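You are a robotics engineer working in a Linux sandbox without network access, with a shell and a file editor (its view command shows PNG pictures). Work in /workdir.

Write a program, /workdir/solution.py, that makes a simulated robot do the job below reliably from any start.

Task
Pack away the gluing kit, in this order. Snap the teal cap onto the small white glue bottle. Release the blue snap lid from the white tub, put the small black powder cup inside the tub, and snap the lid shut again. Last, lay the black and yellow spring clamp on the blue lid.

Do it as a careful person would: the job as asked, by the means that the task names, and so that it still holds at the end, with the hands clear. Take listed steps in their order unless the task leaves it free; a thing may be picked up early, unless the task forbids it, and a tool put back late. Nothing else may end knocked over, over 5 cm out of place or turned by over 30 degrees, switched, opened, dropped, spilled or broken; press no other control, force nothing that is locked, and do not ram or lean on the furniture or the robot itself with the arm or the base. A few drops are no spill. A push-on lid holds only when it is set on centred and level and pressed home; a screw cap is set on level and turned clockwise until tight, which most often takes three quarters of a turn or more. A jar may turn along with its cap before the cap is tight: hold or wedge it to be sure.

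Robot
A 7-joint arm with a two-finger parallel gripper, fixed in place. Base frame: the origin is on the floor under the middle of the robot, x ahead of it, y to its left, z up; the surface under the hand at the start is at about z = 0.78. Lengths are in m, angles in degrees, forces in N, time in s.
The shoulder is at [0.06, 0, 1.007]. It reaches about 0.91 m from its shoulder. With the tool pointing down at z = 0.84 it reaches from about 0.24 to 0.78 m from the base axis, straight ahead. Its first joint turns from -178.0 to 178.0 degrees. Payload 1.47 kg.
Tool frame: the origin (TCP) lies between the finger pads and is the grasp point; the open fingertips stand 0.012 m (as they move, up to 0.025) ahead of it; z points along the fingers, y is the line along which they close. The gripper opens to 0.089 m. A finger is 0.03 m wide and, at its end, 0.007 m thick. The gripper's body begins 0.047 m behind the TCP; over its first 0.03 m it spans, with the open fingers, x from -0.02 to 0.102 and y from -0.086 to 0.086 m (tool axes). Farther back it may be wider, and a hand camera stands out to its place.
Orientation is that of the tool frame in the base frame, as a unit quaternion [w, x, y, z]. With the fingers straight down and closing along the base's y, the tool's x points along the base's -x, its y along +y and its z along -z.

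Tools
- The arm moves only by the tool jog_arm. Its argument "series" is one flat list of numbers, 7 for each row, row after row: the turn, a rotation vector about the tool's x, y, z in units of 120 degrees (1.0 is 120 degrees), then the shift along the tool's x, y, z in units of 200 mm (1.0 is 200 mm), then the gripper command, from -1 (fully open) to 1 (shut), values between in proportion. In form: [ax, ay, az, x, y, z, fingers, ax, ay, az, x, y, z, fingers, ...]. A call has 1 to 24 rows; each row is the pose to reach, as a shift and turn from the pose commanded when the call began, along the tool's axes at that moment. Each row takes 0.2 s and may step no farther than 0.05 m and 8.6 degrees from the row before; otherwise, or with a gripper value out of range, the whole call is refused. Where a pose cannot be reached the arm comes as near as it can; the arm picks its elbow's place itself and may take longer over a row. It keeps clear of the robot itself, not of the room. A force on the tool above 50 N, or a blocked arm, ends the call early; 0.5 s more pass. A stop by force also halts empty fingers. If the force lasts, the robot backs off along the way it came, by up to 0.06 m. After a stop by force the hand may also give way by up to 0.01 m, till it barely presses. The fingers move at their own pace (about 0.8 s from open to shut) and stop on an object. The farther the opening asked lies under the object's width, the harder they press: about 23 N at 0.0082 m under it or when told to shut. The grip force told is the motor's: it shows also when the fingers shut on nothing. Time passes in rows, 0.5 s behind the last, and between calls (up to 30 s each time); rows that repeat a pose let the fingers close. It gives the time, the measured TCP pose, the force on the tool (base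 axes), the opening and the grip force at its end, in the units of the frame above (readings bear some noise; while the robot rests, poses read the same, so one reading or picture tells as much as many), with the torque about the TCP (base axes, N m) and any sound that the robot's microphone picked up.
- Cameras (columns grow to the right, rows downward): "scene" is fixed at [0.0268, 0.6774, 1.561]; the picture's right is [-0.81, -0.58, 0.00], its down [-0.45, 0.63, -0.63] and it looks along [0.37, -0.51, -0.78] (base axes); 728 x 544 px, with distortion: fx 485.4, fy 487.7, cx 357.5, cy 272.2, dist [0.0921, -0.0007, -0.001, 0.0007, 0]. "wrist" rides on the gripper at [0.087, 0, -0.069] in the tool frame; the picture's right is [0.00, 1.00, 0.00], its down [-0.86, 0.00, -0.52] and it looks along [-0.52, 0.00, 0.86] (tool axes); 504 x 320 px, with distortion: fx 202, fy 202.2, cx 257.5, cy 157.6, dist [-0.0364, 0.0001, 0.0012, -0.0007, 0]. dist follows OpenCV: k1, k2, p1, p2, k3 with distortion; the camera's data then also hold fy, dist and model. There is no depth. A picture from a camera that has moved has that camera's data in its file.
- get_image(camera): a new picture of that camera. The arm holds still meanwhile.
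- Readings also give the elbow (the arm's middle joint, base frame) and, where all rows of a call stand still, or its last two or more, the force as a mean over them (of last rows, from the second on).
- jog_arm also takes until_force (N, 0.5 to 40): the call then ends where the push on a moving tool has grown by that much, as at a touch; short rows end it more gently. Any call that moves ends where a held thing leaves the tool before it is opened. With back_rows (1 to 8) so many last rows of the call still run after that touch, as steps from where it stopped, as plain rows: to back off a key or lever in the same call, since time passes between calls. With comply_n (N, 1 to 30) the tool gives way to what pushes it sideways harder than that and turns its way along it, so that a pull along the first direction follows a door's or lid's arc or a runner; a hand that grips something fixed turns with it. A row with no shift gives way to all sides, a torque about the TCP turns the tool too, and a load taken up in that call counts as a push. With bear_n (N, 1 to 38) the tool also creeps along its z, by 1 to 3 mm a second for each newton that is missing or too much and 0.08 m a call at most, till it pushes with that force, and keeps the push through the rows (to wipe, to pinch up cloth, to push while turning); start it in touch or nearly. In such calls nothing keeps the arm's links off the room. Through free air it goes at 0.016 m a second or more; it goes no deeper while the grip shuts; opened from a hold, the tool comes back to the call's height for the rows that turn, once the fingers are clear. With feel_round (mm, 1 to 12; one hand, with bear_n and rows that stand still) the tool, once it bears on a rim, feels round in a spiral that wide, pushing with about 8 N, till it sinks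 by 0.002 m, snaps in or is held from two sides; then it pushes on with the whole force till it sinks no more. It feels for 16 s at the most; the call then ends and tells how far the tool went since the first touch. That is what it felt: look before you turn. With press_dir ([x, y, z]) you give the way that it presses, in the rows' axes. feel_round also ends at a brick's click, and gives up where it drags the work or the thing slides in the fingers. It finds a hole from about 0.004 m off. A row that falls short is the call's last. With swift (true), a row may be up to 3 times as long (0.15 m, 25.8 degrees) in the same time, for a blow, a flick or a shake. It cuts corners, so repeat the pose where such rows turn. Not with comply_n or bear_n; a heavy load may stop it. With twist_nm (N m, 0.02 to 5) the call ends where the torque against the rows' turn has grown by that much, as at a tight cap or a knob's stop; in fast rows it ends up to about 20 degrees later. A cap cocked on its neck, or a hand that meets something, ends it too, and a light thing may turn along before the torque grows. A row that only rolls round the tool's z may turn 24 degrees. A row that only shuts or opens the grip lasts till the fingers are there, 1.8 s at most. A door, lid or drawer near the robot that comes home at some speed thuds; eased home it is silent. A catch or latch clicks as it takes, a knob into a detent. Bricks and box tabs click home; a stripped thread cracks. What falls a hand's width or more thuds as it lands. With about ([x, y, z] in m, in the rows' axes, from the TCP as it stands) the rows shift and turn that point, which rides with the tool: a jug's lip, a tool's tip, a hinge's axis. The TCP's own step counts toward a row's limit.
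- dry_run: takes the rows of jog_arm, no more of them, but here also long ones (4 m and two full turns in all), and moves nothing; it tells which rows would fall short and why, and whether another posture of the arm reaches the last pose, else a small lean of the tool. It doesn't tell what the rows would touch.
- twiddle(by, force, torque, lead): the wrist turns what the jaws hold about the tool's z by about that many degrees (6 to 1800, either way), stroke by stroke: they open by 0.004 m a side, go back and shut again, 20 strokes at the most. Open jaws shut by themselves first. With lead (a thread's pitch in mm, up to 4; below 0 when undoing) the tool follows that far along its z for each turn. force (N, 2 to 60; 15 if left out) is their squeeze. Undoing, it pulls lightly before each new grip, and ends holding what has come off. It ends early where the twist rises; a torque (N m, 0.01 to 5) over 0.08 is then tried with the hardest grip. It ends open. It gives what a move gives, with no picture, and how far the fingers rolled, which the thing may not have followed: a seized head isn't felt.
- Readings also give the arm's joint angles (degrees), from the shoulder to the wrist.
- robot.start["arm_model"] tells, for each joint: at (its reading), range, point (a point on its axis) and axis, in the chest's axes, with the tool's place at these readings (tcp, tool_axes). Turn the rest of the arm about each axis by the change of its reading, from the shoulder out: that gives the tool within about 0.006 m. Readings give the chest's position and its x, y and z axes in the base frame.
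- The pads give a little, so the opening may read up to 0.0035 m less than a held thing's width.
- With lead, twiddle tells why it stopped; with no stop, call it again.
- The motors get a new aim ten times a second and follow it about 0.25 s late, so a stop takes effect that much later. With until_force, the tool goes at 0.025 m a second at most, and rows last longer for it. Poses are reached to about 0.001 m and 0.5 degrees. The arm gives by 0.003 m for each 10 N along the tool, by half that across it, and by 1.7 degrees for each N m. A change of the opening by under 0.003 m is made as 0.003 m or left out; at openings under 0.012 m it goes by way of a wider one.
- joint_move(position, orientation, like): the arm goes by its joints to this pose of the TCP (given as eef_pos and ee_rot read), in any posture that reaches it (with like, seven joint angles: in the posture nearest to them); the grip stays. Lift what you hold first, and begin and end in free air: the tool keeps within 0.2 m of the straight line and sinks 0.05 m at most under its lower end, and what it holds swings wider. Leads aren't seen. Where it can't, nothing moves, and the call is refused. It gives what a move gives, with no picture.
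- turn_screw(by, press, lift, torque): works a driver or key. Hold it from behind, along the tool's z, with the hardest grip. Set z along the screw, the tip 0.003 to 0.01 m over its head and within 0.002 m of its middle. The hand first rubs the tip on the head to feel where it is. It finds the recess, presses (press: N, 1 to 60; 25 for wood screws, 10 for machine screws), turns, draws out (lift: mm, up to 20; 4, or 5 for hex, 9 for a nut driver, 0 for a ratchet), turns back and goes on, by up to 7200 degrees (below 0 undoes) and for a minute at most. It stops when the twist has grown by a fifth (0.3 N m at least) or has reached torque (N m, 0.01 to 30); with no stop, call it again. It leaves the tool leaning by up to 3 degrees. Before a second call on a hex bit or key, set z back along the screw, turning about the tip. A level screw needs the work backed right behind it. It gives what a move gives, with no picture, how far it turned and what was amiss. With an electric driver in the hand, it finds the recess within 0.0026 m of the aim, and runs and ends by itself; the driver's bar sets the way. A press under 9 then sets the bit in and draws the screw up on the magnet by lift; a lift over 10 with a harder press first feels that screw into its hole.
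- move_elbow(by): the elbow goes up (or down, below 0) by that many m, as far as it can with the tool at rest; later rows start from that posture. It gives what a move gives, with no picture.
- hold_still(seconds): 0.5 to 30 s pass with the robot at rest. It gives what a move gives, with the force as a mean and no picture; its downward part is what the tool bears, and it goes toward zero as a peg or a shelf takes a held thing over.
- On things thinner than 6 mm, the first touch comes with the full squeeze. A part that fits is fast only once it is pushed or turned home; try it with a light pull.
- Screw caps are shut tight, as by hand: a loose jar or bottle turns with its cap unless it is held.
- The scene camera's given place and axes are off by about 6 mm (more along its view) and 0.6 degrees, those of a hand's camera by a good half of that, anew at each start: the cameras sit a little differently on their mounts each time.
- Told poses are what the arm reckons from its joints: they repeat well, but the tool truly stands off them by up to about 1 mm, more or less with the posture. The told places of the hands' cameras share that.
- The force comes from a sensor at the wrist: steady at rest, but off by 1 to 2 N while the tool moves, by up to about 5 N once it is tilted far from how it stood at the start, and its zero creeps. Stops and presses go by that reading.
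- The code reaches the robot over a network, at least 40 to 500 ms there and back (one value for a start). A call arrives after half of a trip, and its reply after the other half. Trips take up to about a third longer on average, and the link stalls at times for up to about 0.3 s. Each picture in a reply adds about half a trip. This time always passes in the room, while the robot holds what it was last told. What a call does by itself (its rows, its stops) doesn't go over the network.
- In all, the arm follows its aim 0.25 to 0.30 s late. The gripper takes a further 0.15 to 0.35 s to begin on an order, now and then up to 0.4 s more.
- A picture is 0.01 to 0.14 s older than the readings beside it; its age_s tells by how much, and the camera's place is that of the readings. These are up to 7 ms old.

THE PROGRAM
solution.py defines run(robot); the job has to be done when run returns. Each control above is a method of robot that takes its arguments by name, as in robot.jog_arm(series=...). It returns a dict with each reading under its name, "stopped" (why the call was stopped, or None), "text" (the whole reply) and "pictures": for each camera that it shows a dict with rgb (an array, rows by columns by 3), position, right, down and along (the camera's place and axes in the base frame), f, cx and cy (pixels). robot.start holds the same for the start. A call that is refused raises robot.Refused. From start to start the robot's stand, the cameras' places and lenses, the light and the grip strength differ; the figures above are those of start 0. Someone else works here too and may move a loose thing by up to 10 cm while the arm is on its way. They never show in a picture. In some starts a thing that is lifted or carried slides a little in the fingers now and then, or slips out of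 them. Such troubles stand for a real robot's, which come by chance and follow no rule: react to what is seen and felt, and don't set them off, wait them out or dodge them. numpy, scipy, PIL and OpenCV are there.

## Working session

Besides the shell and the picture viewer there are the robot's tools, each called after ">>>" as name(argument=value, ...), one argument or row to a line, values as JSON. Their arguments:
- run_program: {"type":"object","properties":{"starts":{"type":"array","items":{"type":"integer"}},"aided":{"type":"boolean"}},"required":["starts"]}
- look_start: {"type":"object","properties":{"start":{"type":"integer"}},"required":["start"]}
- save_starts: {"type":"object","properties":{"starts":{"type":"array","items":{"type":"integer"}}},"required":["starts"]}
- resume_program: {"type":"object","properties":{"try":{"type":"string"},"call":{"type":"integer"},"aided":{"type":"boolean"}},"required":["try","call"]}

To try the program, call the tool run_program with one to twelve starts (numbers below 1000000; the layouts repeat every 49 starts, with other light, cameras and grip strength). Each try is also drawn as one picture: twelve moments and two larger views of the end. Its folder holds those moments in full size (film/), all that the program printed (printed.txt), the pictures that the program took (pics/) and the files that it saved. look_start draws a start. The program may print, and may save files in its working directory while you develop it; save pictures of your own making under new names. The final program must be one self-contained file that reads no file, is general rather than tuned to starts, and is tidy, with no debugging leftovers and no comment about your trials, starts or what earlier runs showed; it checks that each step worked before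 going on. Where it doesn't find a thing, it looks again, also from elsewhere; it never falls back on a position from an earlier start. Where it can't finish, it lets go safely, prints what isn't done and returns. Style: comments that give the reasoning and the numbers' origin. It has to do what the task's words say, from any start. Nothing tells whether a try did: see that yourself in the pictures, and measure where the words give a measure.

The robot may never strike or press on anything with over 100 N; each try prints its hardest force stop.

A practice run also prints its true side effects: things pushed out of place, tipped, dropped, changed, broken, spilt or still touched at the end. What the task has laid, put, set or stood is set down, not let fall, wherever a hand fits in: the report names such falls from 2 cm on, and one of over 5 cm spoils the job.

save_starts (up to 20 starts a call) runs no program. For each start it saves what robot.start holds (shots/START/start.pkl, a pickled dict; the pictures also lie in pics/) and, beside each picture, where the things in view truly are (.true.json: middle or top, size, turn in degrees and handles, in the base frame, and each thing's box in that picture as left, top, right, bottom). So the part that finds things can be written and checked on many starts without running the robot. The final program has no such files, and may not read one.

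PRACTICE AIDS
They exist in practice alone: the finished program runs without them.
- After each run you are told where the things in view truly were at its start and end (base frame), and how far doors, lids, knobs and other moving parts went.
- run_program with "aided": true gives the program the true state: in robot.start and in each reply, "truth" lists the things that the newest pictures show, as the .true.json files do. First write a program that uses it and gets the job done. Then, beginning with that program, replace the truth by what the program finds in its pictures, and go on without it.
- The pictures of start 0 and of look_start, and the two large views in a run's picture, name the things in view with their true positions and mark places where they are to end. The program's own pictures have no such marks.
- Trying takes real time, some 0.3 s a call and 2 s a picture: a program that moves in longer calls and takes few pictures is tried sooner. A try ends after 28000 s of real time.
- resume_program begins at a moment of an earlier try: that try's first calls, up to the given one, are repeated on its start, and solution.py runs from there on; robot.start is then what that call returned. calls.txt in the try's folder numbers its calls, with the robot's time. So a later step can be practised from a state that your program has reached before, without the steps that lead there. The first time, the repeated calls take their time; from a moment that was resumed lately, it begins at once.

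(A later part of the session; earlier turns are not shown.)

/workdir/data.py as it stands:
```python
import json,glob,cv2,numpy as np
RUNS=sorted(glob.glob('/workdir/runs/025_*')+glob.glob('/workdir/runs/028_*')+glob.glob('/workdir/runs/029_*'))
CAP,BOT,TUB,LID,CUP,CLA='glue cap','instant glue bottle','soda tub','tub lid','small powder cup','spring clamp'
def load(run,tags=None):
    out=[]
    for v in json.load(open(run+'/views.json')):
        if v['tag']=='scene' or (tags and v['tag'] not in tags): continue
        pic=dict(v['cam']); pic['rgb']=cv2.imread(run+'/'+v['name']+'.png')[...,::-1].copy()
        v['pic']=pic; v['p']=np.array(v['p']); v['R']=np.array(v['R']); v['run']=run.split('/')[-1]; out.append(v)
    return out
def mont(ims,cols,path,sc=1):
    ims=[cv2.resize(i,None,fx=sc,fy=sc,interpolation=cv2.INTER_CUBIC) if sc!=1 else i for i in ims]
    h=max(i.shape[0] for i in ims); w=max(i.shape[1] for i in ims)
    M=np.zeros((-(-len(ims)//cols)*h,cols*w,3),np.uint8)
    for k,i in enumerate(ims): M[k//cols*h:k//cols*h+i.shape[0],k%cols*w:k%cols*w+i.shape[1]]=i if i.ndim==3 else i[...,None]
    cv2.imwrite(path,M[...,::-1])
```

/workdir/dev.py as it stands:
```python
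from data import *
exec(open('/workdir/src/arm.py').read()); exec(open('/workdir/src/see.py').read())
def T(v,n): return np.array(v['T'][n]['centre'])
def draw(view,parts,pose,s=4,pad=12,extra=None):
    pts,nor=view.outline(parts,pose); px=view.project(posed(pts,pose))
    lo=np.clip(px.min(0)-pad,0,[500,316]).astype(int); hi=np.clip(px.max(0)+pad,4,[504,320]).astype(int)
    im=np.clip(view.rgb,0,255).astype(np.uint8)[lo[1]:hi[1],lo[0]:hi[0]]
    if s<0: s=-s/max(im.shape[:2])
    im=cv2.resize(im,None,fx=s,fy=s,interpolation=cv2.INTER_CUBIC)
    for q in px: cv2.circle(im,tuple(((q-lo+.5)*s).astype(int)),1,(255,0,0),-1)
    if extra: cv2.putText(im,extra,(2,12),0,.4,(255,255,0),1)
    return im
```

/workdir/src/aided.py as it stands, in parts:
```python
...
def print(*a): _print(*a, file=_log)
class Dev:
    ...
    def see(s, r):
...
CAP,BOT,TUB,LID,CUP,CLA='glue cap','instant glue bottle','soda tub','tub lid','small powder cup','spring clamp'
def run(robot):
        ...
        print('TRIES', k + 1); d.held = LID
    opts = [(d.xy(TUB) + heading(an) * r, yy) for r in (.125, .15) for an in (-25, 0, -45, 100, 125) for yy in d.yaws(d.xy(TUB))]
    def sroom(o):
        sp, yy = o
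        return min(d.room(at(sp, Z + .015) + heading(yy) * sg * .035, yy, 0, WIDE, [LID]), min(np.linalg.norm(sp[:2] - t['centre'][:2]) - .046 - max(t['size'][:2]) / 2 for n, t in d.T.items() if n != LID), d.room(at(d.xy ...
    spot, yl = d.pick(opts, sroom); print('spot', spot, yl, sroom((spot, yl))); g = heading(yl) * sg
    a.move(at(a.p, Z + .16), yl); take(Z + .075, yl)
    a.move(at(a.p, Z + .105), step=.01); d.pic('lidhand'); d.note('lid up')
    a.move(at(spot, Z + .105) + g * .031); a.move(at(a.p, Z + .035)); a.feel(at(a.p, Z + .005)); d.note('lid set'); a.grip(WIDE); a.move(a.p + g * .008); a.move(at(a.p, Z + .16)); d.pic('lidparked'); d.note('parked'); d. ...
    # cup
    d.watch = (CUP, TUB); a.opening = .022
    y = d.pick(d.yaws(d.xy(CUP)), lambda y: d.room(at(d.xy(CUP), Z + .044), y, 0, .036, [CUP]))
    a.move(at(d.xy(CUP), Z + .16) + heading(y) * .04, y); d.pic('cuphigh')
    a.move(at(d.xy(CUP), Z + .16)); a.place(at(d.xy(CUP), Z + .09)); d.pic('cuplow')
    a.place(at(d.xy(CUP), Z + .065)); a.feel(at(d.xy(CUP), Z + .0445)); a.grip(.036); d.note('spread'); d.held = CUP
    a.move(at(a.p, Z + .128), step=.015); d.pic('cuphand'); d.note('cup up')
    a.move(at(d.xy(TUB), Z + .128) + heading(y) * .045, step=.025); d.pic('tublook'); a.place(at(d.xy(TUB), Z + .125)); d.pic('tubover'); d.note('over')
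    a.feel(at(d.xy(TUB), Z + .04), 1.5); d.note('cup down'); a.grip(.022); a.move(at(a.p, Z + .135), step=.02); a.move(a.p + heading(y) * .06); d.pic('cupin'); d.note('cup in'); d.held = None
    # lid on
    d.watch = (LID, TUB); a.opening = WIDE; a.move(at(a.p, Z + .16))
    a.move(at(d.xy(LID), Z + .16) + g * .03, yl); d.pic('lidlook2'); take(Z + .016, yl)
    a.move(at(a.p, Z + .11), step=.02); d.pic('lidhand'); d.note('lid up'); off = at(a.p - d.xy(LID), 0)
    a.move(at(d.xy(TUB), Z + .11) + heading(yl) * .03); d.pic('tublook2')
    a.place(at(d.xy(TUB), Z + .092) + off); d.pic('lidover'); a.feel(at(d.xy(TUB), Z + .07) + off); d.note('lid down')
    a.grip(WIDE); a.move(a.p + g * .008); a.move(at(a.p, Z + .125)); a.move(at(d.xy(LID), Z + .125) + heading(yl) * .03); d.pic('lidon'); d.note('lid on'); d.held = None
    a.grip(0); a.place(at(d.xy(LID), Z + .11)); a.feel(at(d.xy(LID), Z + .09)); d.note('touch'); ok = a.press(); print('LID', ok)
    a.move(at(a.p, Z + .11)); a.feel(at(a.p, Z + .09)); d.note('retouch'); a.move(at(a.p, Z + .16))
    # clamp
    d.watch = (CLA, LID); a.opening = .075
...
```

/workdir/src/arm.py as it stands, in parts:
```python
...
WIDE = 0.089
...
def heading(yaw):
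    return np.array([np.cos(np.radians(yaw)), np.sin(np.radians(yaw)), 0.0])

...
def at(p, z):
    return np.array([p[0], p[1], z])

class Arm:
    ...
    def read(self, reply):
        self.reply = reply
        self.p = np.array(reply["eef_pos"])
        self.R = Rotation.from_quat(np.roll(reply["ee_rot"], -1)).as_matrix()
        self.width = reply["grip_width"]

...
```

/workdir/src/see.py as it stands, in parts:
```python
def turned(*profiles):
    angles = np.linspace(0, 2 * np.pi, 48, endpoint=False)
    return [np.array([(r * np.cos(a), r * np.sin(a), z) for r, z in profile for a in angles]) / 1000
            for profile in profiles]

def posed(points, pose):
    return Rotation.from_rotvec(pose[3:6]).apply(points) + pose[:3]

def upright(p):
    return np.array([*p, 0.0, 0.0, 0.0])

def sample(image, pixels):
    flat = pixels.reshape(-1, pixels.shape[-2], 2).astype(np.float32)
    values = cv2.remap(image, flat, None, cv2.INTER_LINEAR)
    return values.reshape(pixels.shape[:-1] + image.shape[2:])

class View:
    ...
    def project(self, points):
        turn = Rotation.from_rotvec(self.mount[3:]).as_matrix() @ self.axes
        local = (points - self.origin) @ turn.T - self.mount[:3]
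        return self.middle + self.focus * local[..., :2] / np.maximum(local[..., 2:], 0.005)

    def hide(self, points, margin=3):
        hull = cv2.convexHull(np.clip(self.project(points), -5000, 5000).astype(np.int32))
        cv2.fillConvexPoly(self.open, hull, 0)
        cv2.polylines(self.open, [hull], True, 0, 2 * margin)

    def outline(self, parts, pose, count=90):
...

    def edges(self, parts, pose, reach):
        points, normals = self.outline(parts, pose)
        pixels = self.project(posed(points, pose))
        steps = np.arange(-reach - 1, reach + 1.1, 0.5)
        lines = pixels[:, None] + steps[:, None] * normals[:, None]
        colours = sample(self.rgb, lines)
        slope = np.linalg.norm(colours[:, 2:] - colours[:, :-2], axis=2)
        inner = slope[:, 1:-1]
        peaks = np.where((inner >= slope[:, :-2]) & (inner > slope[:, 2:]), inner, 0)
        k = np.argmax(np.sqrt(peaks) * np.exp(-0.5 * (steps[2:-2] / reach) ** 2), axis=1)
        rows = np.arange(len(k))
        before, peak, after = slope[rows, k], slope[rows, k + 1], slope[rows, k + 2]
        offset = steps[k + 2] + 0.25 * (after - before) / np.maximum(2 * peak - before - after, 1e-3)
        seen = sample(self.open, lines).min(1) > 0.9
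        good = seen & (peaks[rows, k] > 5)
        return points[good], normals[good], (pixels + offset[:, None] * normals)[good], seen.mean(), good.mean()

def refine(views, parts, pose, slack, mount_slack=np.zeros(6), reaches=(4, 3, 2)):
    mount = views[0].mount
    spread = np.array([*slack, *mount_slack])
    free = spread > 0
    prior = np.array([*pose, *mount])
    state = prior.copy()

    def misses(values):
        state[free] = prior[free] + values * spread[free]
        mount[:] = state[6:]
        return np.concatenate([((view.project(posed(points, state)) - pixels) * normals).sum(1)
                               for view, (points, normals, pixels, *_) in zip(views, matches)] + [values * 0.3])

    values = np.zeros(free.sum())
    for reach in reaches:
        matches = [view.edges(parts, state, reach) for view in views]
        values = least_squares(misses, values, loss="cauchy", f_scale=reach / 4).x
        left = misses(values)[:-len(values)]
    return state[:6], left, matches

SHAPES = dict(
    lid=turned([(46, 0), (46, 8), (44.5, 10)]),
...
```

View /tmp/m1.png

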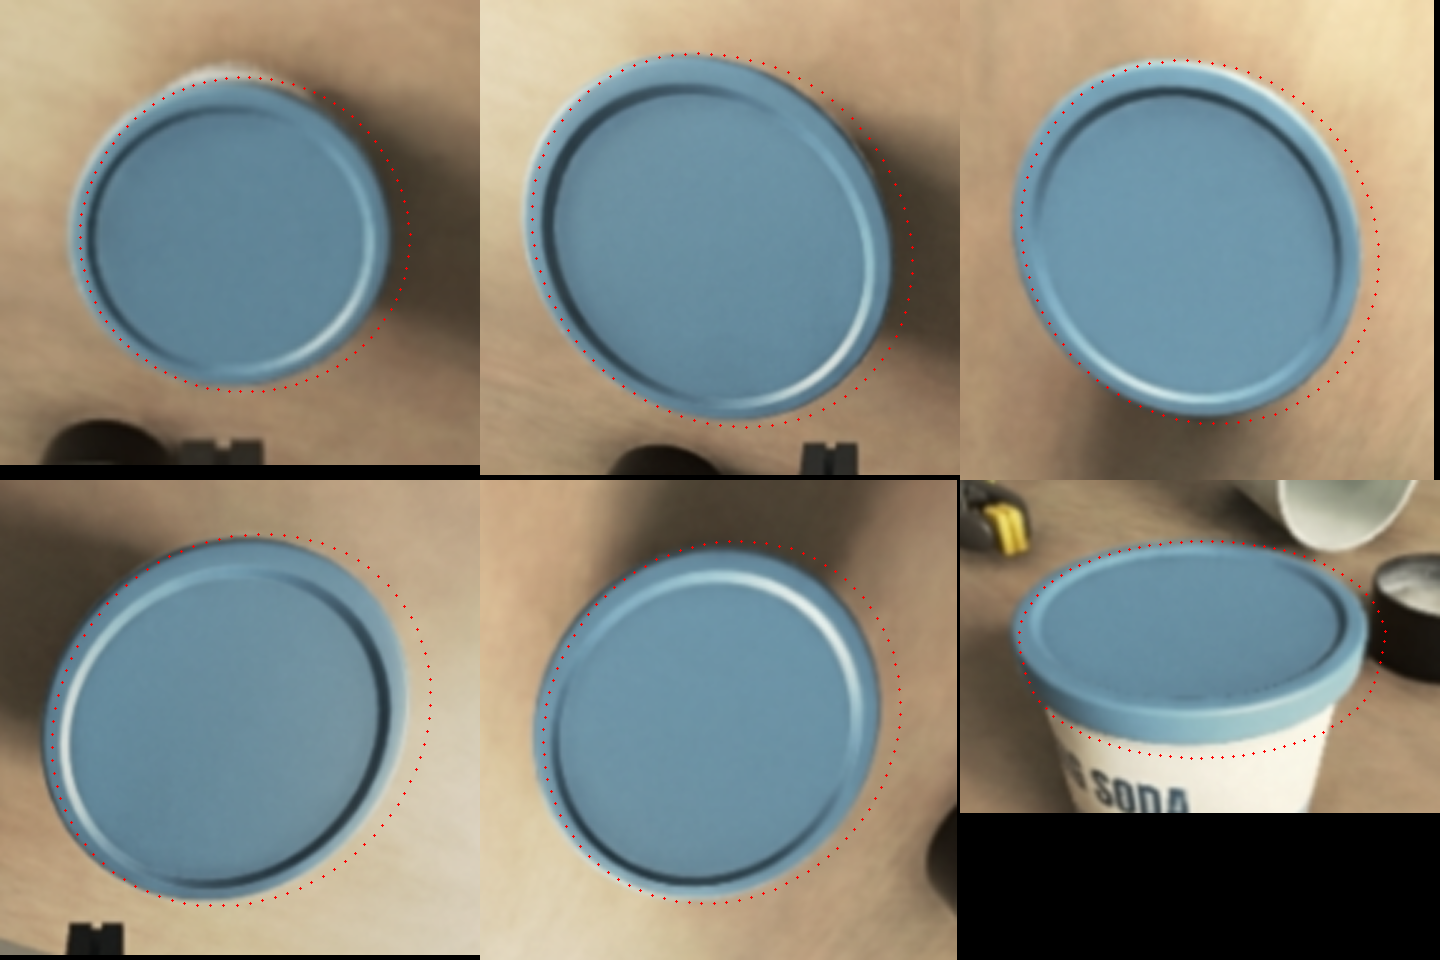

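```bash
cd /workdir && python - <<'E'
s=open('src/see.py').read()
s=s.replace("def edges(self, parts, pose, reach):\n        points, normals = self.outline(parts, pose)","def edges(self, kind, pose, reach):\n        points, normals = self.outline(kind.parts, pose)")
s=s.replace("        slope = np.linalg.norm(colours[:, 2:] - colours[:, :-2], axis=2)\n","        slope = kind.contrast(colours[:, :-2] - colours[:, 2:])\n")
s=s.replace("peaks = np.where((inner >= slope[:, :-2]) & (inner > slope[:, 2:]), inner, 0)","peaks = np.where((inner >= slope[:, :-2]) & (inner > slope[:, 2:]), np.maximum(inner, 0), 0)")
s=s.replace("def refine(views, parts, pose,","def refine(views, kind, pose,").replace("view.edges(parts, state, reach)","view.edges(kind, state, reach)")
old=s[s.index("        return np.concatenate([((view"):s.index("    values = np.zeros(free.sum())")]
new='''        return np.concatenate([((view.project(posed(points, state)) - pixels) * normals).sum(1)
                               for view, (points, normals, pixels, *_) in zip(views, matches)])

    def cost(values):
        miss = misses(values) / (reach / 4)
        return np.concatenate([np.sign(miss) * np.sqrt(np.log1p(miss ** 2)), values * 1.5])

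'''
s=s.replace(old,new).replace('values = least_squares(misses, values, loss="cauchy", f_scale=reach / 4).x\n        left = misses(values)[:-len(values)]','values = least_squares(cost, values, diff_step=1e-4, ftol=1e-4).x\n        left = misses(values)')
s=s.replace("diff_step=1e-4, ","")
s=s[:s.index("SHAPES = dict(")]+'''
def bluer(change):
    return change[..., 2] - change[..., 0]

def darker(change):
    return -change[..., 0]

def different(change):
    return np.linalg.norm(change, axis=-1)

from collections import namedtuple
Kind = namedtuple("Kind", "name parts contrast")
K = dict(
    lid=Kind("lid", turned([(44.5, 0), (44.5, 8), (43, 10)]), bluer),
    cap=Kind("cap", turned([(7, 0), (5.5, 26), (4, 28)]), darker),
    bottle=Kind("bottle", turned([(13, 0), (14, 2), (14, 46), (8, 55)], [(8.5, 55), (8.5, 64), (4, 66)], [(4, 66), (1.5, 86)]), different),
    cup=Kind("cup", turned([(31, 0), (32, 33)]), darker),
    tub=Kind("tub", turned([(38, 0), (42, 69)]), different))
'''
open('src/see.py','w').write(s)
E
cat > t_cal.py <<'E'
from dev import *
import pickle,sys
D={r:load(r,['calib','lidhigh','survey']) for r in RUNS}
def cal(kind,runs,verbose=False,tags=('calib','lidhigh')):
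    M={}; res=[]
    for r in runs:
        vs=[v for v in D[r] if v['tag'] in tags]; mount=np.zeros(6); views=[View(v['pic'],mount) for v in vs]
        lid=at(T(vs[-1],LID),.843)
        pose,left,m=refine(views,kind,upright(lid),[.01,.01,0,0,0,0],[.004]*3+[.006]*3,reaches=(16,8,4,3,2))
        if verbose: print(vs[0]['run'],'lid err',np.round((pose[:2]-lid[:2])*1e3,1),'mount',np.round(mount[:3]*1e3,1),np.round(np.degrees(mount[3:]),2),'res med %.2f mean %.2f'%(np.median(abs(left)),np.median(left)),len(left))
        M[r]=mount.copy(); res.append(np.median(abs(left)))
    return M,np.mean(res)
if __name__=='__main__':
  for R in (43.5,44,44.5,45,45.5):
    for h0 in (0,2):
        M,res=cal(K['lid']._replace(parts=turned([(R,h0),(R,8),(R-1.5,10)])),RUNS[::2]); m=np.array(list(M.values()))
        print(R,h0,'res %.3f'%res,np.round(m.mean(0)[:3]*1e3,1),np.round(np.degrees(m.mean(0)[3:]),2),'sd',np.round(m.std(0)[:3]*1e3,1),np.round(np.degrees(m.std(0)[3:]),2))
E
time python t_cal.py
```

```text
43.5 0 res 0.470 [-0.7  0.2  1.6] [-0.08 -0.43  0.18] sd [2.1 1.1 3.3] [0.19 0.16 0.22]
43.5 2 res 0.472 [-0.6  0.2  1.7] [-0.1  -0.4   0.18] sd [1.9 1.2 3.3] [0.17 0.18 0.21]
44 0 res 0.329 [-0.7  0.3  0.2] [-0.03 -0.41  0.19] sd [2.2 1.2 3.4] [0.23 0.16 0.24]
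44 2 res 0.340 [-0.6  0.3  0.3] [-0.03 -0.38  0.17] sd [2.1 1.2 3.3] [0.21 0.16 0.24]
44.5 0 res 0.225 [-0.6  0.5 -1.2] [ 0.03 -0.37  0.18] sd [2.2 1.2 3.4] [0.23 0.17 0.24]
44.5 2 res 0.232 [-0.6  0.4 -1.1] [ 0.05 -0.36  0.16] sd [2.1 1.2 3.4] [0.24 0.16 0.24]
45 0 res 0.195 [-0.4  0.6 -2.7] [ 0.1  -0.3   0.15] sd [2.2 1.3 3.4] [0.23 0.17 0.26]
45 2 res 0.186 [-0.4  0.6 -2.7] [ 0.12 -0.3   0.14] sd [2.2 1.3 3.4] [0.23 0.16 0.24]
45.5 0 res 0.237 [-0.2  0.7 -4.2] [ 0.19 -0.2   0.07] sd [2.1 1.3 3.4] [0.18 0.16 0.27]
45.5 2 res 0.226 [-0.2  0.7 -4.2] [ 0.21 -0.21  0.06] sd [2.1 1.3 3.4] [0.2  0.16 0.28]
real	0m6.943s
user	0m6.952s
sys	0m0.825s
```

```bash
cd /workdir && cat >> src/see.py <<'E'

def finger_blocks(width):
    tip = np.interp(width, [0, 0.04, 0.06, 0.08, WIDE], [0.024, 0.023, 0.0205, 0.0145, 0.012])
    half = width / 2
    levels = [[(half, tip), (half + 0.008, tip), (half + 0.015, tip - 0.018), (half + 0.018, tip - 0.04), (half, tip - 0.05)],
              [(half + 0.005, tip - 0.036), (half + 0.02, tip - 0.036), (half * 0.35 + 0.05, -0.042), (0.075, -0.06), (0, -0.06), (half * 0.4, -0.04)]]
    return [np.array([(x, side * y, z) for y, z in block for x in (-0.017, 0.017)]) for block in levels for side in (-1, 1)]
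E
cat > t2.py <<'E'
from t_cal import *
M,_=cal(K['lid']._replace(parts=turned([(44.8,0),(44.8,8),(43.3,10)])),RUNS); pickle.dump(M,open('mounts.pkl','wb'))
ims=[]
for r in (RUNS[8],RUNS[11],RUNS[3]):
  for v in load(r,['lidhigh','caplow','clamplow','lidlook']):
    w=View(v['pic'],M[r]); im=(255*(w.rgb/255)**.6).astype(np.uint8)
    for b in finger_blocks(v['width']):
        cv2.polylines(im,[cv2.convexHull(w.project(v['p']+b@v['R'].T).astype(np.int32))],True,(255,0,0),1)
    ims.append(im[130:])
mont(ims,4,'/tmp/m1.png')
E
python t2.py
```

```text
(no output)
```

View /tmp/m1.png

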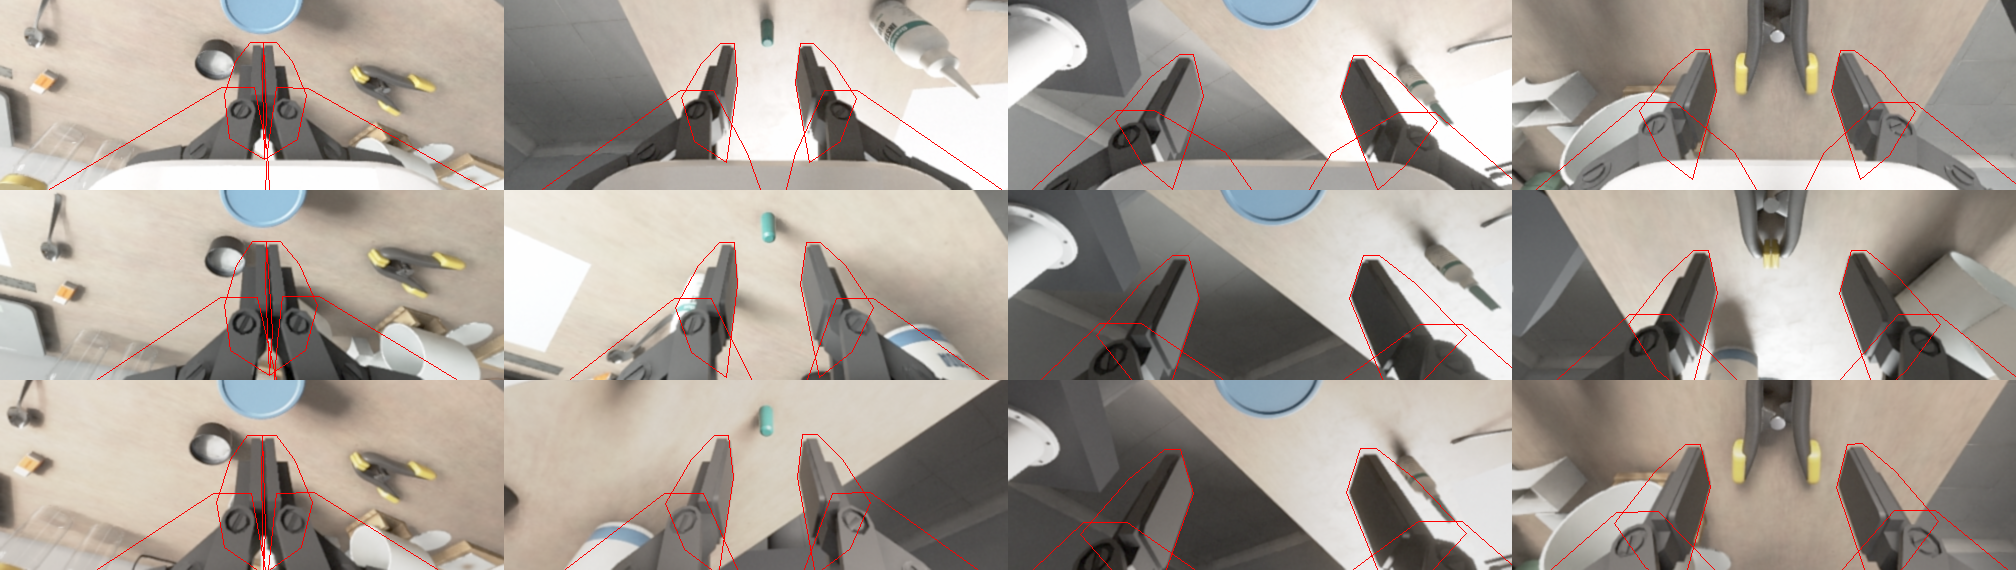

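```bash
cd /workdir && python - <<'E'
s=open('src/see.py').read()
s=s[:s.index("def finger_blocks")]+'''def hand_blocks(width):
    tip = np.interp(width, [0, 0.04, 0.06, 0.08, WIDE], [0.024, 0.023, 0.0205, 0.0145, 0.012])
    half = width / 2
    finger = [(half, tip), (half + 0.008, tip), (half + 0.018, tip - 0.04), (half, tip - 0.05)]
    links = [(half + 0.005, tip - 0.036), (half + 0.02, tip - 0.036), (0.08, -0.055), (half * 0.3, -0.055)]
    blocks = [np.array([(x, side * y, z) for y, z in block for x in (-0.016, 0.016)])
              for block in (finger, links) for side in (-1, 1)]
    return blocks + [np.array([(x, y, z) for x in (0, 0.032) for y in (-0.05, 0.05) for z in (-0.047, -0.07)])]
'''
open('src/see.py','w').write(s)
E
cat >> dev.py <<'E'
def mk(v,mount,margin=2):
    w=View(v['pic'],mount)
    for b in hand_blocks(v['width']): w.hide(v['p']+b@v['R'].T,margin)
    return w
E
cat > t3.py <<'E'
from dev import *
from scipy.optimize import minimize
runs=RUNS[2:5]+RUNS[6:]
D={}
for r in runs:
    vs=load(r,['calib','lidhigh','survey','lidside','lidlook']); mount=np.zeros(6); D[r]=(vs,mount,[mk(v,mount,8) for v in vs])
def f(p,verbose=False):
    kind=K['lid']._replace(parts=turned([(p[0],p[1]),(p[0]-p[4],p[2]),(p[0]-1.5-p[4],p[3])])); out=[]; ms=[]
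    for r,(vs,mount,views) in D.items():
        mount[:]=0; lid=at(T(vs[3],LID),.843)
        pose,left,m=refine(views,kind,upright(lid),[.01,.01,0,0,0,0],[.004]*3+[.006]*3,reaches=(12,5,3,2))
        out.append(np.mean(np.log1p((left/.4)**2))); ms.append([*mount[:3]*1e3,*np.degrees(mount[3:]),*(pose[:2]-lid[:2])*1e3])
    print(np.round(p,2),'%.4f'%np.mean(out),np.round(np.mean(ms,0),2),np.round(np.std(ms,0),2),flush=True)
    return np.mean(out)
for p in ([44.8,0,8,10,0],[44.5,0,8,10,0],[44.2,0,8,10,0],[44.5,1,8,10,0],[44.5,1,9,10,0],[44.5,1,9,11,0],[44.5,1,7,9,0],[44.2,1,9,11,0],[44.8,1,8,10,.5],[44.5,2,9,10,0]): f(p)
E
time python t3.py
```

```text
[44.8  0.   8.  10.   0. ] 0.6254 [-0.35 -0.68 -0.25  0.17 -0.21  0.1   0.14 -0.14] [2.48 1.82 4.03 0.23 0.19 0.19 0.26 0.45]
[44.5  0.   8.  10.   0. ] 0.7009 [-0.35 -1.17  0.47  0.28 -0.2   0.1   0.08 -0.19] [2.48 1.81 3.99 0.23 0.19 0.19 0.26 0.45]
[44.2  0.   8.  10.   0. ] 0.8599 [-0.37 -1.59  1.19  0.37 -0.19  0.09  0.   -0.24] [2.48 1.82 3.97 0.24 0.2  0.19 0.26 0.45]
[44.5  1.   8.  10.   0. ] 0.6573 [-0.36 -1.24  0.47  0.31 -0.2   0.1   0.07 -0.22] [2.47 1.79 3.99 0.23 0.19 0.19 0.27 0.46]
[44.5  1.   9.  10.   0. ] 0.6096 [-0.37 -0.67 -0.23  0.24 -0.2   0.09  0.05 -0.25] [2.47 1.77 4.01 0.23 0.19 0.19 0.27 0.47]
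[44.5  1.   9.  11.   0. ] 0.6706 [-0.37 -0.71 -0.3   0.26 -0.2   0.09  0.04 -0.25] [2.48 1.75 3.99 0.24 0.19 0.19 0.28 0.47]
[44.5  1.   7.   9.   0. ] 0.8187 [-0.37 -1.94  1.3   0.39 -0.2   0.09  0.05 -0.2 ] [2.46 1.84 3.99 0.24 0.19 0.2  0.26 0.45]
[44.2  1.   9.  11.   0. ] 0.8342 [-0.4  -1.2   0.43  0.37 -0.2   0.09 -0.03 -0.31] [2.47 1.73 3.95 0.25 0.2  0.19 0.28 0.47]
[44.8  1.   8.  10.   0.5] 0.7552 [-0.3  -1.53  0.65  0.34 -0.18  0.11  0.09 -0.13] [2.47 1.8  4.01 0.23 0.19 0.2  0.27 0.45]
[44.5  2.   9.  10.   0. ] 0.6813 [-0.39 -0.86 -0.19  0.3  -0.2   0.08  0.02 -0.3 ] [2.45 1.78 4.   0.23 0.19 0.19 0.27 0.45]
real	0m13.860s
user	0m13.398s
sys	0m0.765s
```

```bash
cd /workdir && sed -i '$d' t3.py && cat >> t3.py <<'E'
for p in ([44.8,1,8.5,10,0],[45,1,8.5,10,0],[45,1,8,10,0],[45.2,1,8,10,0],[45,0,8,9.5,0],[45,0,8.5,9.5,0.2],[44.8,0.5,8.5,10,0]): f(p)
import pickle
K['lid']=K['lid']._replace(parts=turned([(44.8,.5),(44.8,8.5),(43.3,10)]))
M={}
for r in RUNS:
    vs=load(r,['calib','lidhigh','survey']); mount=np.zeros(6); views=[mk(v,mount,8) for v in vs]
    refine(views,K['lid'],upright(at(T(vs[3],LID),.843)),[.01,.01,0,0,0,0],[.004]*3+[.006]*3,reaches=(12,5,3,2)); M[r]=mount
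pickle.dump(M,open('mounts.pkl','wb'))
ims=[]
for r in (RUNS[0],RUNS[9],RUNS[12],RUNS[16]):
    vs=load(r); 
    for tag,n,k in (('caplow',CAP,'cap'),('caphigh',BOT,'bottle'),('botside',BOT,'bottle'),('cuphigh',CUP,'cup'),('cuplow',CUP,'cup'),('cuphigh',TUB,'tub'),('tublook',TUB,'tub')):
        v=[v for v in vs if v['tag']==tag][0]
        ims.append(draw(mk(v,M[r]),K[k].parts,upright(at(T(v,n),.78)),-270,8))
mont(ims,7,'/tmp/m1.png')
E
python t3.py
```

```text
[44.8  1.   8.5 10.   0. ] 0.5356 [-0.35 -0.46 -0.58  0.16 -0.21  0.1   0.13 -0.19] [2.49 1.79 4.03 0.22 0.19 0.2  0.27 0.47]
[45.   1.   8.5 10.   0. ] 0.5380 [-0.34 -0.14 -1.06  0.09 -0.21  0.1   0.18 -0.16] [2.48 1.8  4.05 0.22 0.19 0.2  0.26 0.47]
[45  1  8 10  0] 0.5366 [-0.32 -0.47 -0.73  0.14 -0.2   0.1   0.18 -0.14] [2.48 1.8  4.05 0.23 0.19 0.2  0.26 0.46]
[45.2  1.   8.  10.   0. ] 0.5751 [-0.31 -0.12 -1.21  0.06 -0.21  0.1   0.24 -0.11] [2.49 1.8  4.07 0.22 0.19 0.2  0.27 0.46]
[45.   0.   8.   9.5  0. ] 0.6668 [-0.33 -0.26 -0.69  0.07 -0.21  0.11  0.19 -0.1 ] [2.47 1.85 4.06 0.23 0.18 0.2  0.26 0.44]
[45.   0.   8.5  9.5  0.2] 0.6914 [-0.33 -0.19 -0.7   0.08 -0.21  0.1   0.17 -0.08] [2.48 1.83 4.05 0.23 0.18 0.2  0.26 0.44]
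[44.8  0.5  8.5 10.   0. ] 0.5640 [-0.35 -0.28 -0.61  0.11 -0.21  0.1   0.14 -0.16] [2.49 1.8  4.03 0.23 0.19 0.2  0.26 0.46]
```

View /tmp/m1.png

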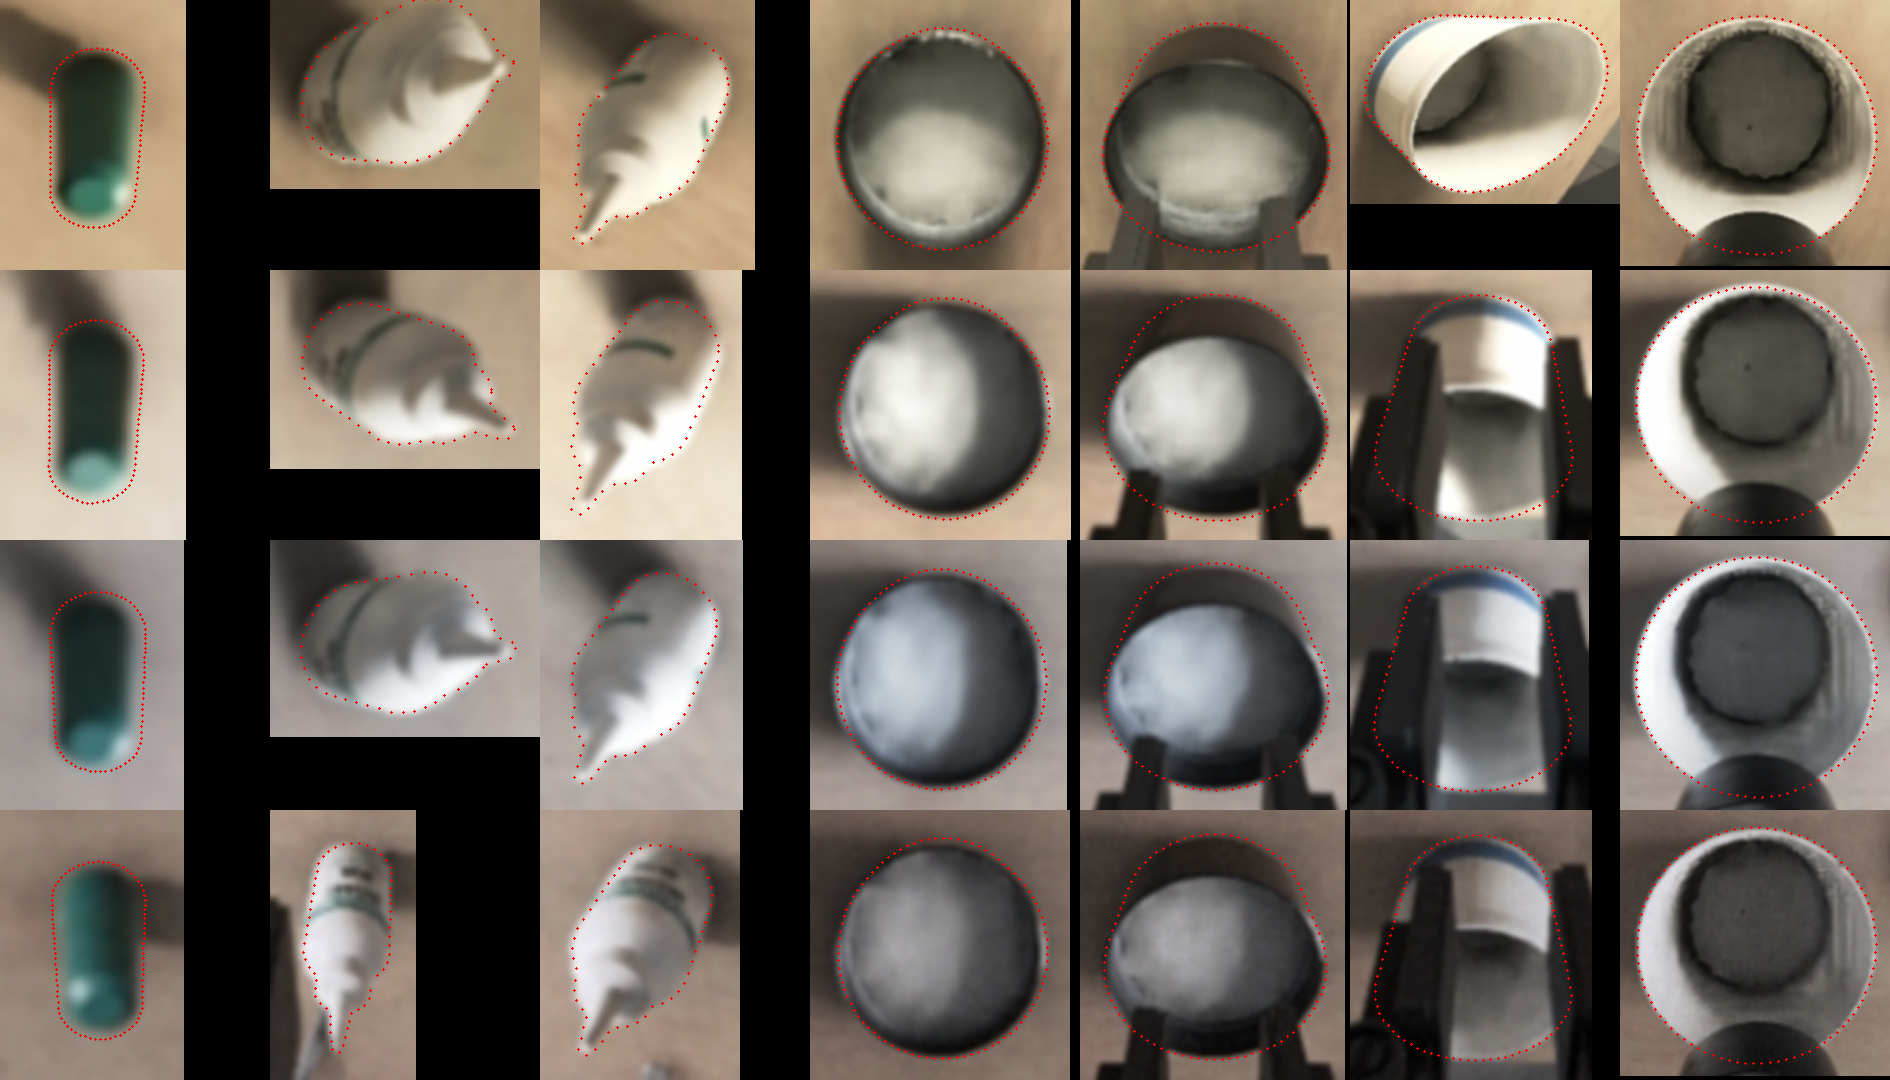

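```bash
cd /workdir && cat > t4.py <<'E'
from dev import *
import pickle,sys
from scipy.optimize import minimize
M=pickle.load(open('mounts.pkl','rb'))
runs=RUNS[:1]+RUNS[2:5]+RUNS[6:]
spec=dict(
 cap=(CAP,['caphigh','caplow','capat'],lambda p:turned([(p[0],0),(p[1],p[2]),(p[1]-1.5,p[2]+1.5)]),[6.3,5,25.5]),
 bottle=(BOT,['caphigh','caplow','capat','caphand','botside','botover'],lambda p:turned([(p[0]-1,0),(p[0],1.5),(p[0],p[1]),(p[2],p[3]),(8,p[4])],[(p[5],p[4]-1),(p[5],p[6]),(4,p[6]+2)],[(p[7],p[6]+2),(p[8],p[9])]),[13.5,44,12,50,55,8,64,3.8,1.2,85]),
 cup=(CUP,['cuphigh','cuplow','calib','lidlook','loose'],lambda p:turned([(p[0],0),(p[1],p[2])]),[30,31,32]),
 tub=(TUB,['cuphigh','cuplow','lidparked','lidlook2','cupin'],lambda p:turned([(p[0],0),(p[1],p[2])]),[37,41.5,69]))
for k in sys.argv[1:]:
    n,tags,shape,p0=spec[k]; S=[]
    for r in runs:
        for v in load(r,tags):
            if n not in v['T']: continue
            w=mk(v,M[r]); pose=upright(at(T(v,n),.78)); e=w.edges(K[k]._replace(parts=shape(p0)),pose,2)
            if e[3]>.8: S.append((w,pose,v))
    S=S[::max(1,len(S)//50)]
    def f(p):
        kind=K[k]._replace(parts=shape(p)); c=[]
        for w,pose,v in S:
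            pts,nor,px,seen,good=w.edges(kind,pose,2); m=((w.project(posed(pts,pose))-px)*nor).sum(1)
            m=m-nor@np.linalg.lstsq(nor,np.clip(m,-1,1),rcond=None)[0]
            c.append((np.minimum(np.log1p((m/.4)**2),2.5).mean()*good+2.5*(seen-good))/seen)
        return np.mean(c)
    res=minimize(f,p0,method='Nelder-Mead',options=dict(initial_simplex=np.vstack([p0,p0+np.eye(len(p0))*.8]),maxfev=60*len(p0),xatol=.05,fatol=1e-3))
    print(k,len(S),f(p0),res.fun,np.round(res.x,1),flush=True)
    kind=K[k]._replace(parts=shape(res.x))
    for tag in tags:
        E=[]
        for r in runs:
          for v in load(r,[tag]):
            if n not in v['T']: continue
            w=mk(v,M[r]); pose=upright(at(T(v,n),.78))
            if w.edges(kind,pose,2)[3]<.6: continue
            q,left,m=refine([w],kind,pose+[.001,-.001,0,0,0,0],[.01,.01,0,0,0,0],reaches=(3,2,1.5)); e=(q-pose)[:3]*1e3; E.append([e@heading(v['yaw']),e@heading(v['yaw']+90)])
        if E: E=np.array(E); print('  ',tag,len(E),'mean',np.round(E.mean(0),2),'sd',np.round(E.std(0),2),'max',np.round(abs(E).max(0),1))
E
(python t4.py bottle > /tmp/o1 & python t4.py cap cup tub > /tmp/o2; wait); cat /tmp/o1 /tmp/o2
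```

```text
bottle 86 1.2621090321766675 0.7974295325456616 [14.2 44.2 12.6 50.1 55.   8.  63.7  3.8  1.1 84.8]
   caphigh 16 mean [ 0.06 -0.09] sd [0.46 0.73] max [1.2 1.5]
   caplow 11 mean [0.16 0.22] sd [0.37 0.84] max [0.8 1.5]
   caphand 13 mean [0.01 0.09] sd [0.56 0.68] max [1.4 1.5]
   botside 32 mean [ 0.09 -0.02] sd [0.42 0.75] max [1.  1.6]
   botover 16 mean [ 0.06 -0.03] sd [0.46 0.7 ] max [0.9 1.5]
cap 48 1.0632640671083728 0.6278094617286243 [ 5.7  4.6 26. ]
   caphigh 16 mean [-0.1  -0.26] sd [0.56 0.73] max [1.3 1.6]
   caplow 16 mean [-0.27 -0.16] sd [0.5  0.71] max [0.9 1.5]
   capat 16 mean [-0.39 -0.09] sd [0.48 0.66] max [1.  1.3]
cup 55 1.0872799556424193 0.7212248600459762 [29.8 32.  31.9]
   cuphigh 16 mean [-0.02 -0.53] sd [0.59 0.58] max [1.5 1.3]
   cuplow 16 mean [-0.37 -0.38] sd [0.55 0.52] max [1.7 1.3]
   calib 32 mean [-0.25  0.15] sd [0.67 0.56] max [1.9 1.7]
   lidlook 2 mean [0.44 0.1 ] sd [0.47 0.68] max [0.9 0.8]
   loose 13 mean [-0.32 -0.39] sd [0.73 0.53] max [1.7 1.2]
tub 19 1.074103513132323 0.9014925006670598 [37.9 42.3 68.5]
   cuphigh 6 mean [0.66 0.3 ] sd [0.5  0.67] max [1.2 1. ]
   cuplow 2 mean [0.44 1.28] sd [0.34 0.42] max [0.8 1.7]
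   lidparked 11 mean [0.28 0.18] sd [0.71 0.52] max [1.7 1. ]
   lidlook2 15 mean [0.25 0.13] sd [0.67 0.6 ] max [1.4 1.2]
   cupin 16 mean [0.13 0.16] sd [0.57 0.46] max [1.3 0.9]
```

```bash
cd /workdir && python - <<'E'
s=open('src/see.py').read()
i=s.index("K = dict("); j=s.index("def hand_blocks")
s=s[:i]+'''K = dict(
    lid=Kind("lid", turned([(44.9, 1), (44.9, 8.3), (43.4, 10)]), bluer),
    cap=Kind("cap", turned([(5.7, 0), (4.6, 26), (3.1, 27.5)]), darker),
    bottle=Kind("bottle", turned([(13.2, 0), (14.2, 1.5), (14.2, 44), (12.6, 50), (8, 55)], [(8, 54), (8, 63.7), (4, 65.7)], [(3.8, 65.7), (1.1, 84.8)]), different),
    cup=Kind("cup", turned([(29.8, 0), (32, 32)]), darker),
    tub=Kind("tub", turned([(37.9, 0), (42.3, 68.5)]), different))

'''+s[j:]
open('src/see.py','w').write(s)
E
cat > t5.py <<'E'
from dev import *
import pickle
M=pickle.load(open('mounts.pkl','rb'))
def ch(c): l=np.log(c+10); return np.stack([l[...,0]-l[...,1],l[...,2]-l[...,1]],-1)
def col(w,P): return np.median(sample(w.rgb,w.project(np.array(P))[None])[0],0)
for r in RUNS[:1]+RUNS[2:5]+RUNS[6:]:
    vs=load(r); g=lambda t,k=0:[v for v in vs if v['tag']==t][k]
    out=[]
    for v in (g('survey',0),g('survey',2),g('calib',0),g('lidlook'),g('lidside')):
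        w=mk(v,M[r]); c=col(w,[at(T(v,LID),.852)+heading(a)*.02 for a in range(0,360,30)]); out.append('%5.2f %5.2f'%tuple(ch(c)))
    v=g('survey',1); w=mk(v,M[r]); tab=col(w,[at(T(v,LID),.78)+heading(a)*d for a in range(-30,130,10) for d in (.1,.2,.25)])
    cap=[]
    for v in (g('survey',1),g('survey',2),g('caphigh'),g('caplow')):
        w=mk(v,M[r]); c=col(w,[at(T(g('caphigh'),CAP),.78+z) for z in (.008,.012,.016,.02,.024)]); cap.append('%5.2f %5.2f %3d'%(*ch(c),c[1]))
    print(v['run'][4:].ljust(7),'lid',' |'.join(out[:4]),' tab %5.2f %5.2f %3d'%(*ch(tab),tab[1]),' cap',' |'.join(cap))
E
python t5.py
```

```text
start1  lid -0.14  0.05 |-0.29  0.12 |-0.29  0.11 |-0.26  0.12  tab  0.14 -0.24 156  cap -0.13 -0.24  64 |-0.48 -0.18 125 |-0.54 -0.19  84 |-0.25 -0.23  51
start3  lid -0.11  0.08 |-0.32  0.20 |-0.31  0.19 |-0.29  0.18  tab  0.11 -0.15 168  cap -0.24 -0.12  55 |-0.52 -0.08 127 |-0.38 -0.06 193 |-0.66 -0.09 152
start4  lid -0.03  0.02 |-0.30  0.16 |-0.28  0.15 |-0.26  0.16  tab  0.15 -0.16 153  cap -0.06 -0.16  50 |-0.45 -0.09 124 |-0.47 -0.09 158 |-0.63 -0.10 150
start5  lid -0.12  0.10 |-0.29  0.21 |-0.29  0.20 |-0.27  0.19  tab  0.15 -0.15 106  cap -0.20 -0.14  40 |-0.40 -0.11  73 |-0.56 -0.08  92 |-0.40 -0.12  55
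start2  lid -0.12  0.07 |-0.34  0.15 |-0.32  0.15 |-0.33  0.23  tab  0.10 -0.04 147  cap -0.30 -0.04  46 |-0.52 -0.00 149 |-0.44  0.01 203 |-0.66  0.01 206
start6  lid -0.18  0.11 |-0.34  0.20 |-0.34  0.19 |-0.31  0.19  tab  0.11 -0.18 168  cap -0.18 -0.17  55 |-0.51 -0.11 115 |-0.38 -0.06 187 |-0.72 -0.08 162
start7  lid -0.16  0.08 |-0.32  0.22 |-0.33  0.19 |-0.31  0.19  tab  0.12 -0.14 162  cap -0.27 -0.11  56 |-0.51 -0.06 119 |-0.50 -0.06  88 |-0.34 -0.12  53
start8  lid -0.06  0.04 |-0.33  0.18 |-0.32  0.17 |-0.30  0.17  tab  0.13 -0.16 162  cap -0.10 -0.13  59 |-0.42 -0.09 138 |-0.51 -0.09  91 |-0.28 -0.12  48
start10 lid -0.17  0.09 |-0.40  0.26 |-0.39  0.25 |-0.38  0.24  tab  0.06 -0.08 146  cap -0.30 -0.05  51 |-0.47 -0.03  74 |-0.63 -0.01 119 |-0.50 -0.03  84
start11 lid -0.18  0.07 |-0.37  0.19 |-0.36  0.19 |-0.34  0.20  tab  0.09 -0.12 165  cap -0.22 -0.14  54 |-0.53 -0.07 131 |-0.50 -0.06 143 |-0.70 -0.07 157
start13 lid -0.13  0.07 |-0.39  0.28 |-0.39  0.26 |-0.39  0.27  tab  0.06 -0.03 179  cap -0.23 -0.02  60 |-0.43  0.02 123 |-0.60  0.02  83 |-0.40 -0.04  45
start15 lid -0.05  0.03 |-0.33  0.20 |-0.32  0.19 |-0.29  0.20  tab  0.12 -0.13 162  cap -0.05 -0.19  56 |-0.43 -0.10  98 |-0.43 -0.05 197 |-0.68 -0.07 191
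start16 lid -0.26  0.10 |-0.40  0.19 |-0.39  0.18 |-0.38  0.19  tab  0.06 -0.17 145  cap -0.19 -0.15  66 |-0.48 -0.09 124 |-0.44 -0.03 223 |-0.69 -0.06 181
start17 lid -0.18  0.09 |-0.36  0.21 |-0.36  0.21 |-0.35  0.20  tab  0.08 -0.12 153  cap -0.29 -0.10  56 |-0.44 -0.06 111 |-0.34 -0.02 187 |-0.74 -0.06 175
start18 lid -0.11  0.14 |-0.29  0.25 |-0.28  0.25 |-0.27  0.24  tab  0.14 -0.11 121  cap -0.28 -0.05  42 |-0.43 -0.04  90 |-0.59 -0.03 107 |-0.50 -0.05  68
start9  lid -0.12  0.08 |-0.34  0.23 |-0.34  0.22 |-0.30  0.23  tab  0.12 -0.12 151  cap -0.19 -0.11  45 |-0.53 -0.05 119 |-0.20 -0.05  51 |-0.26 -0.11  38
```

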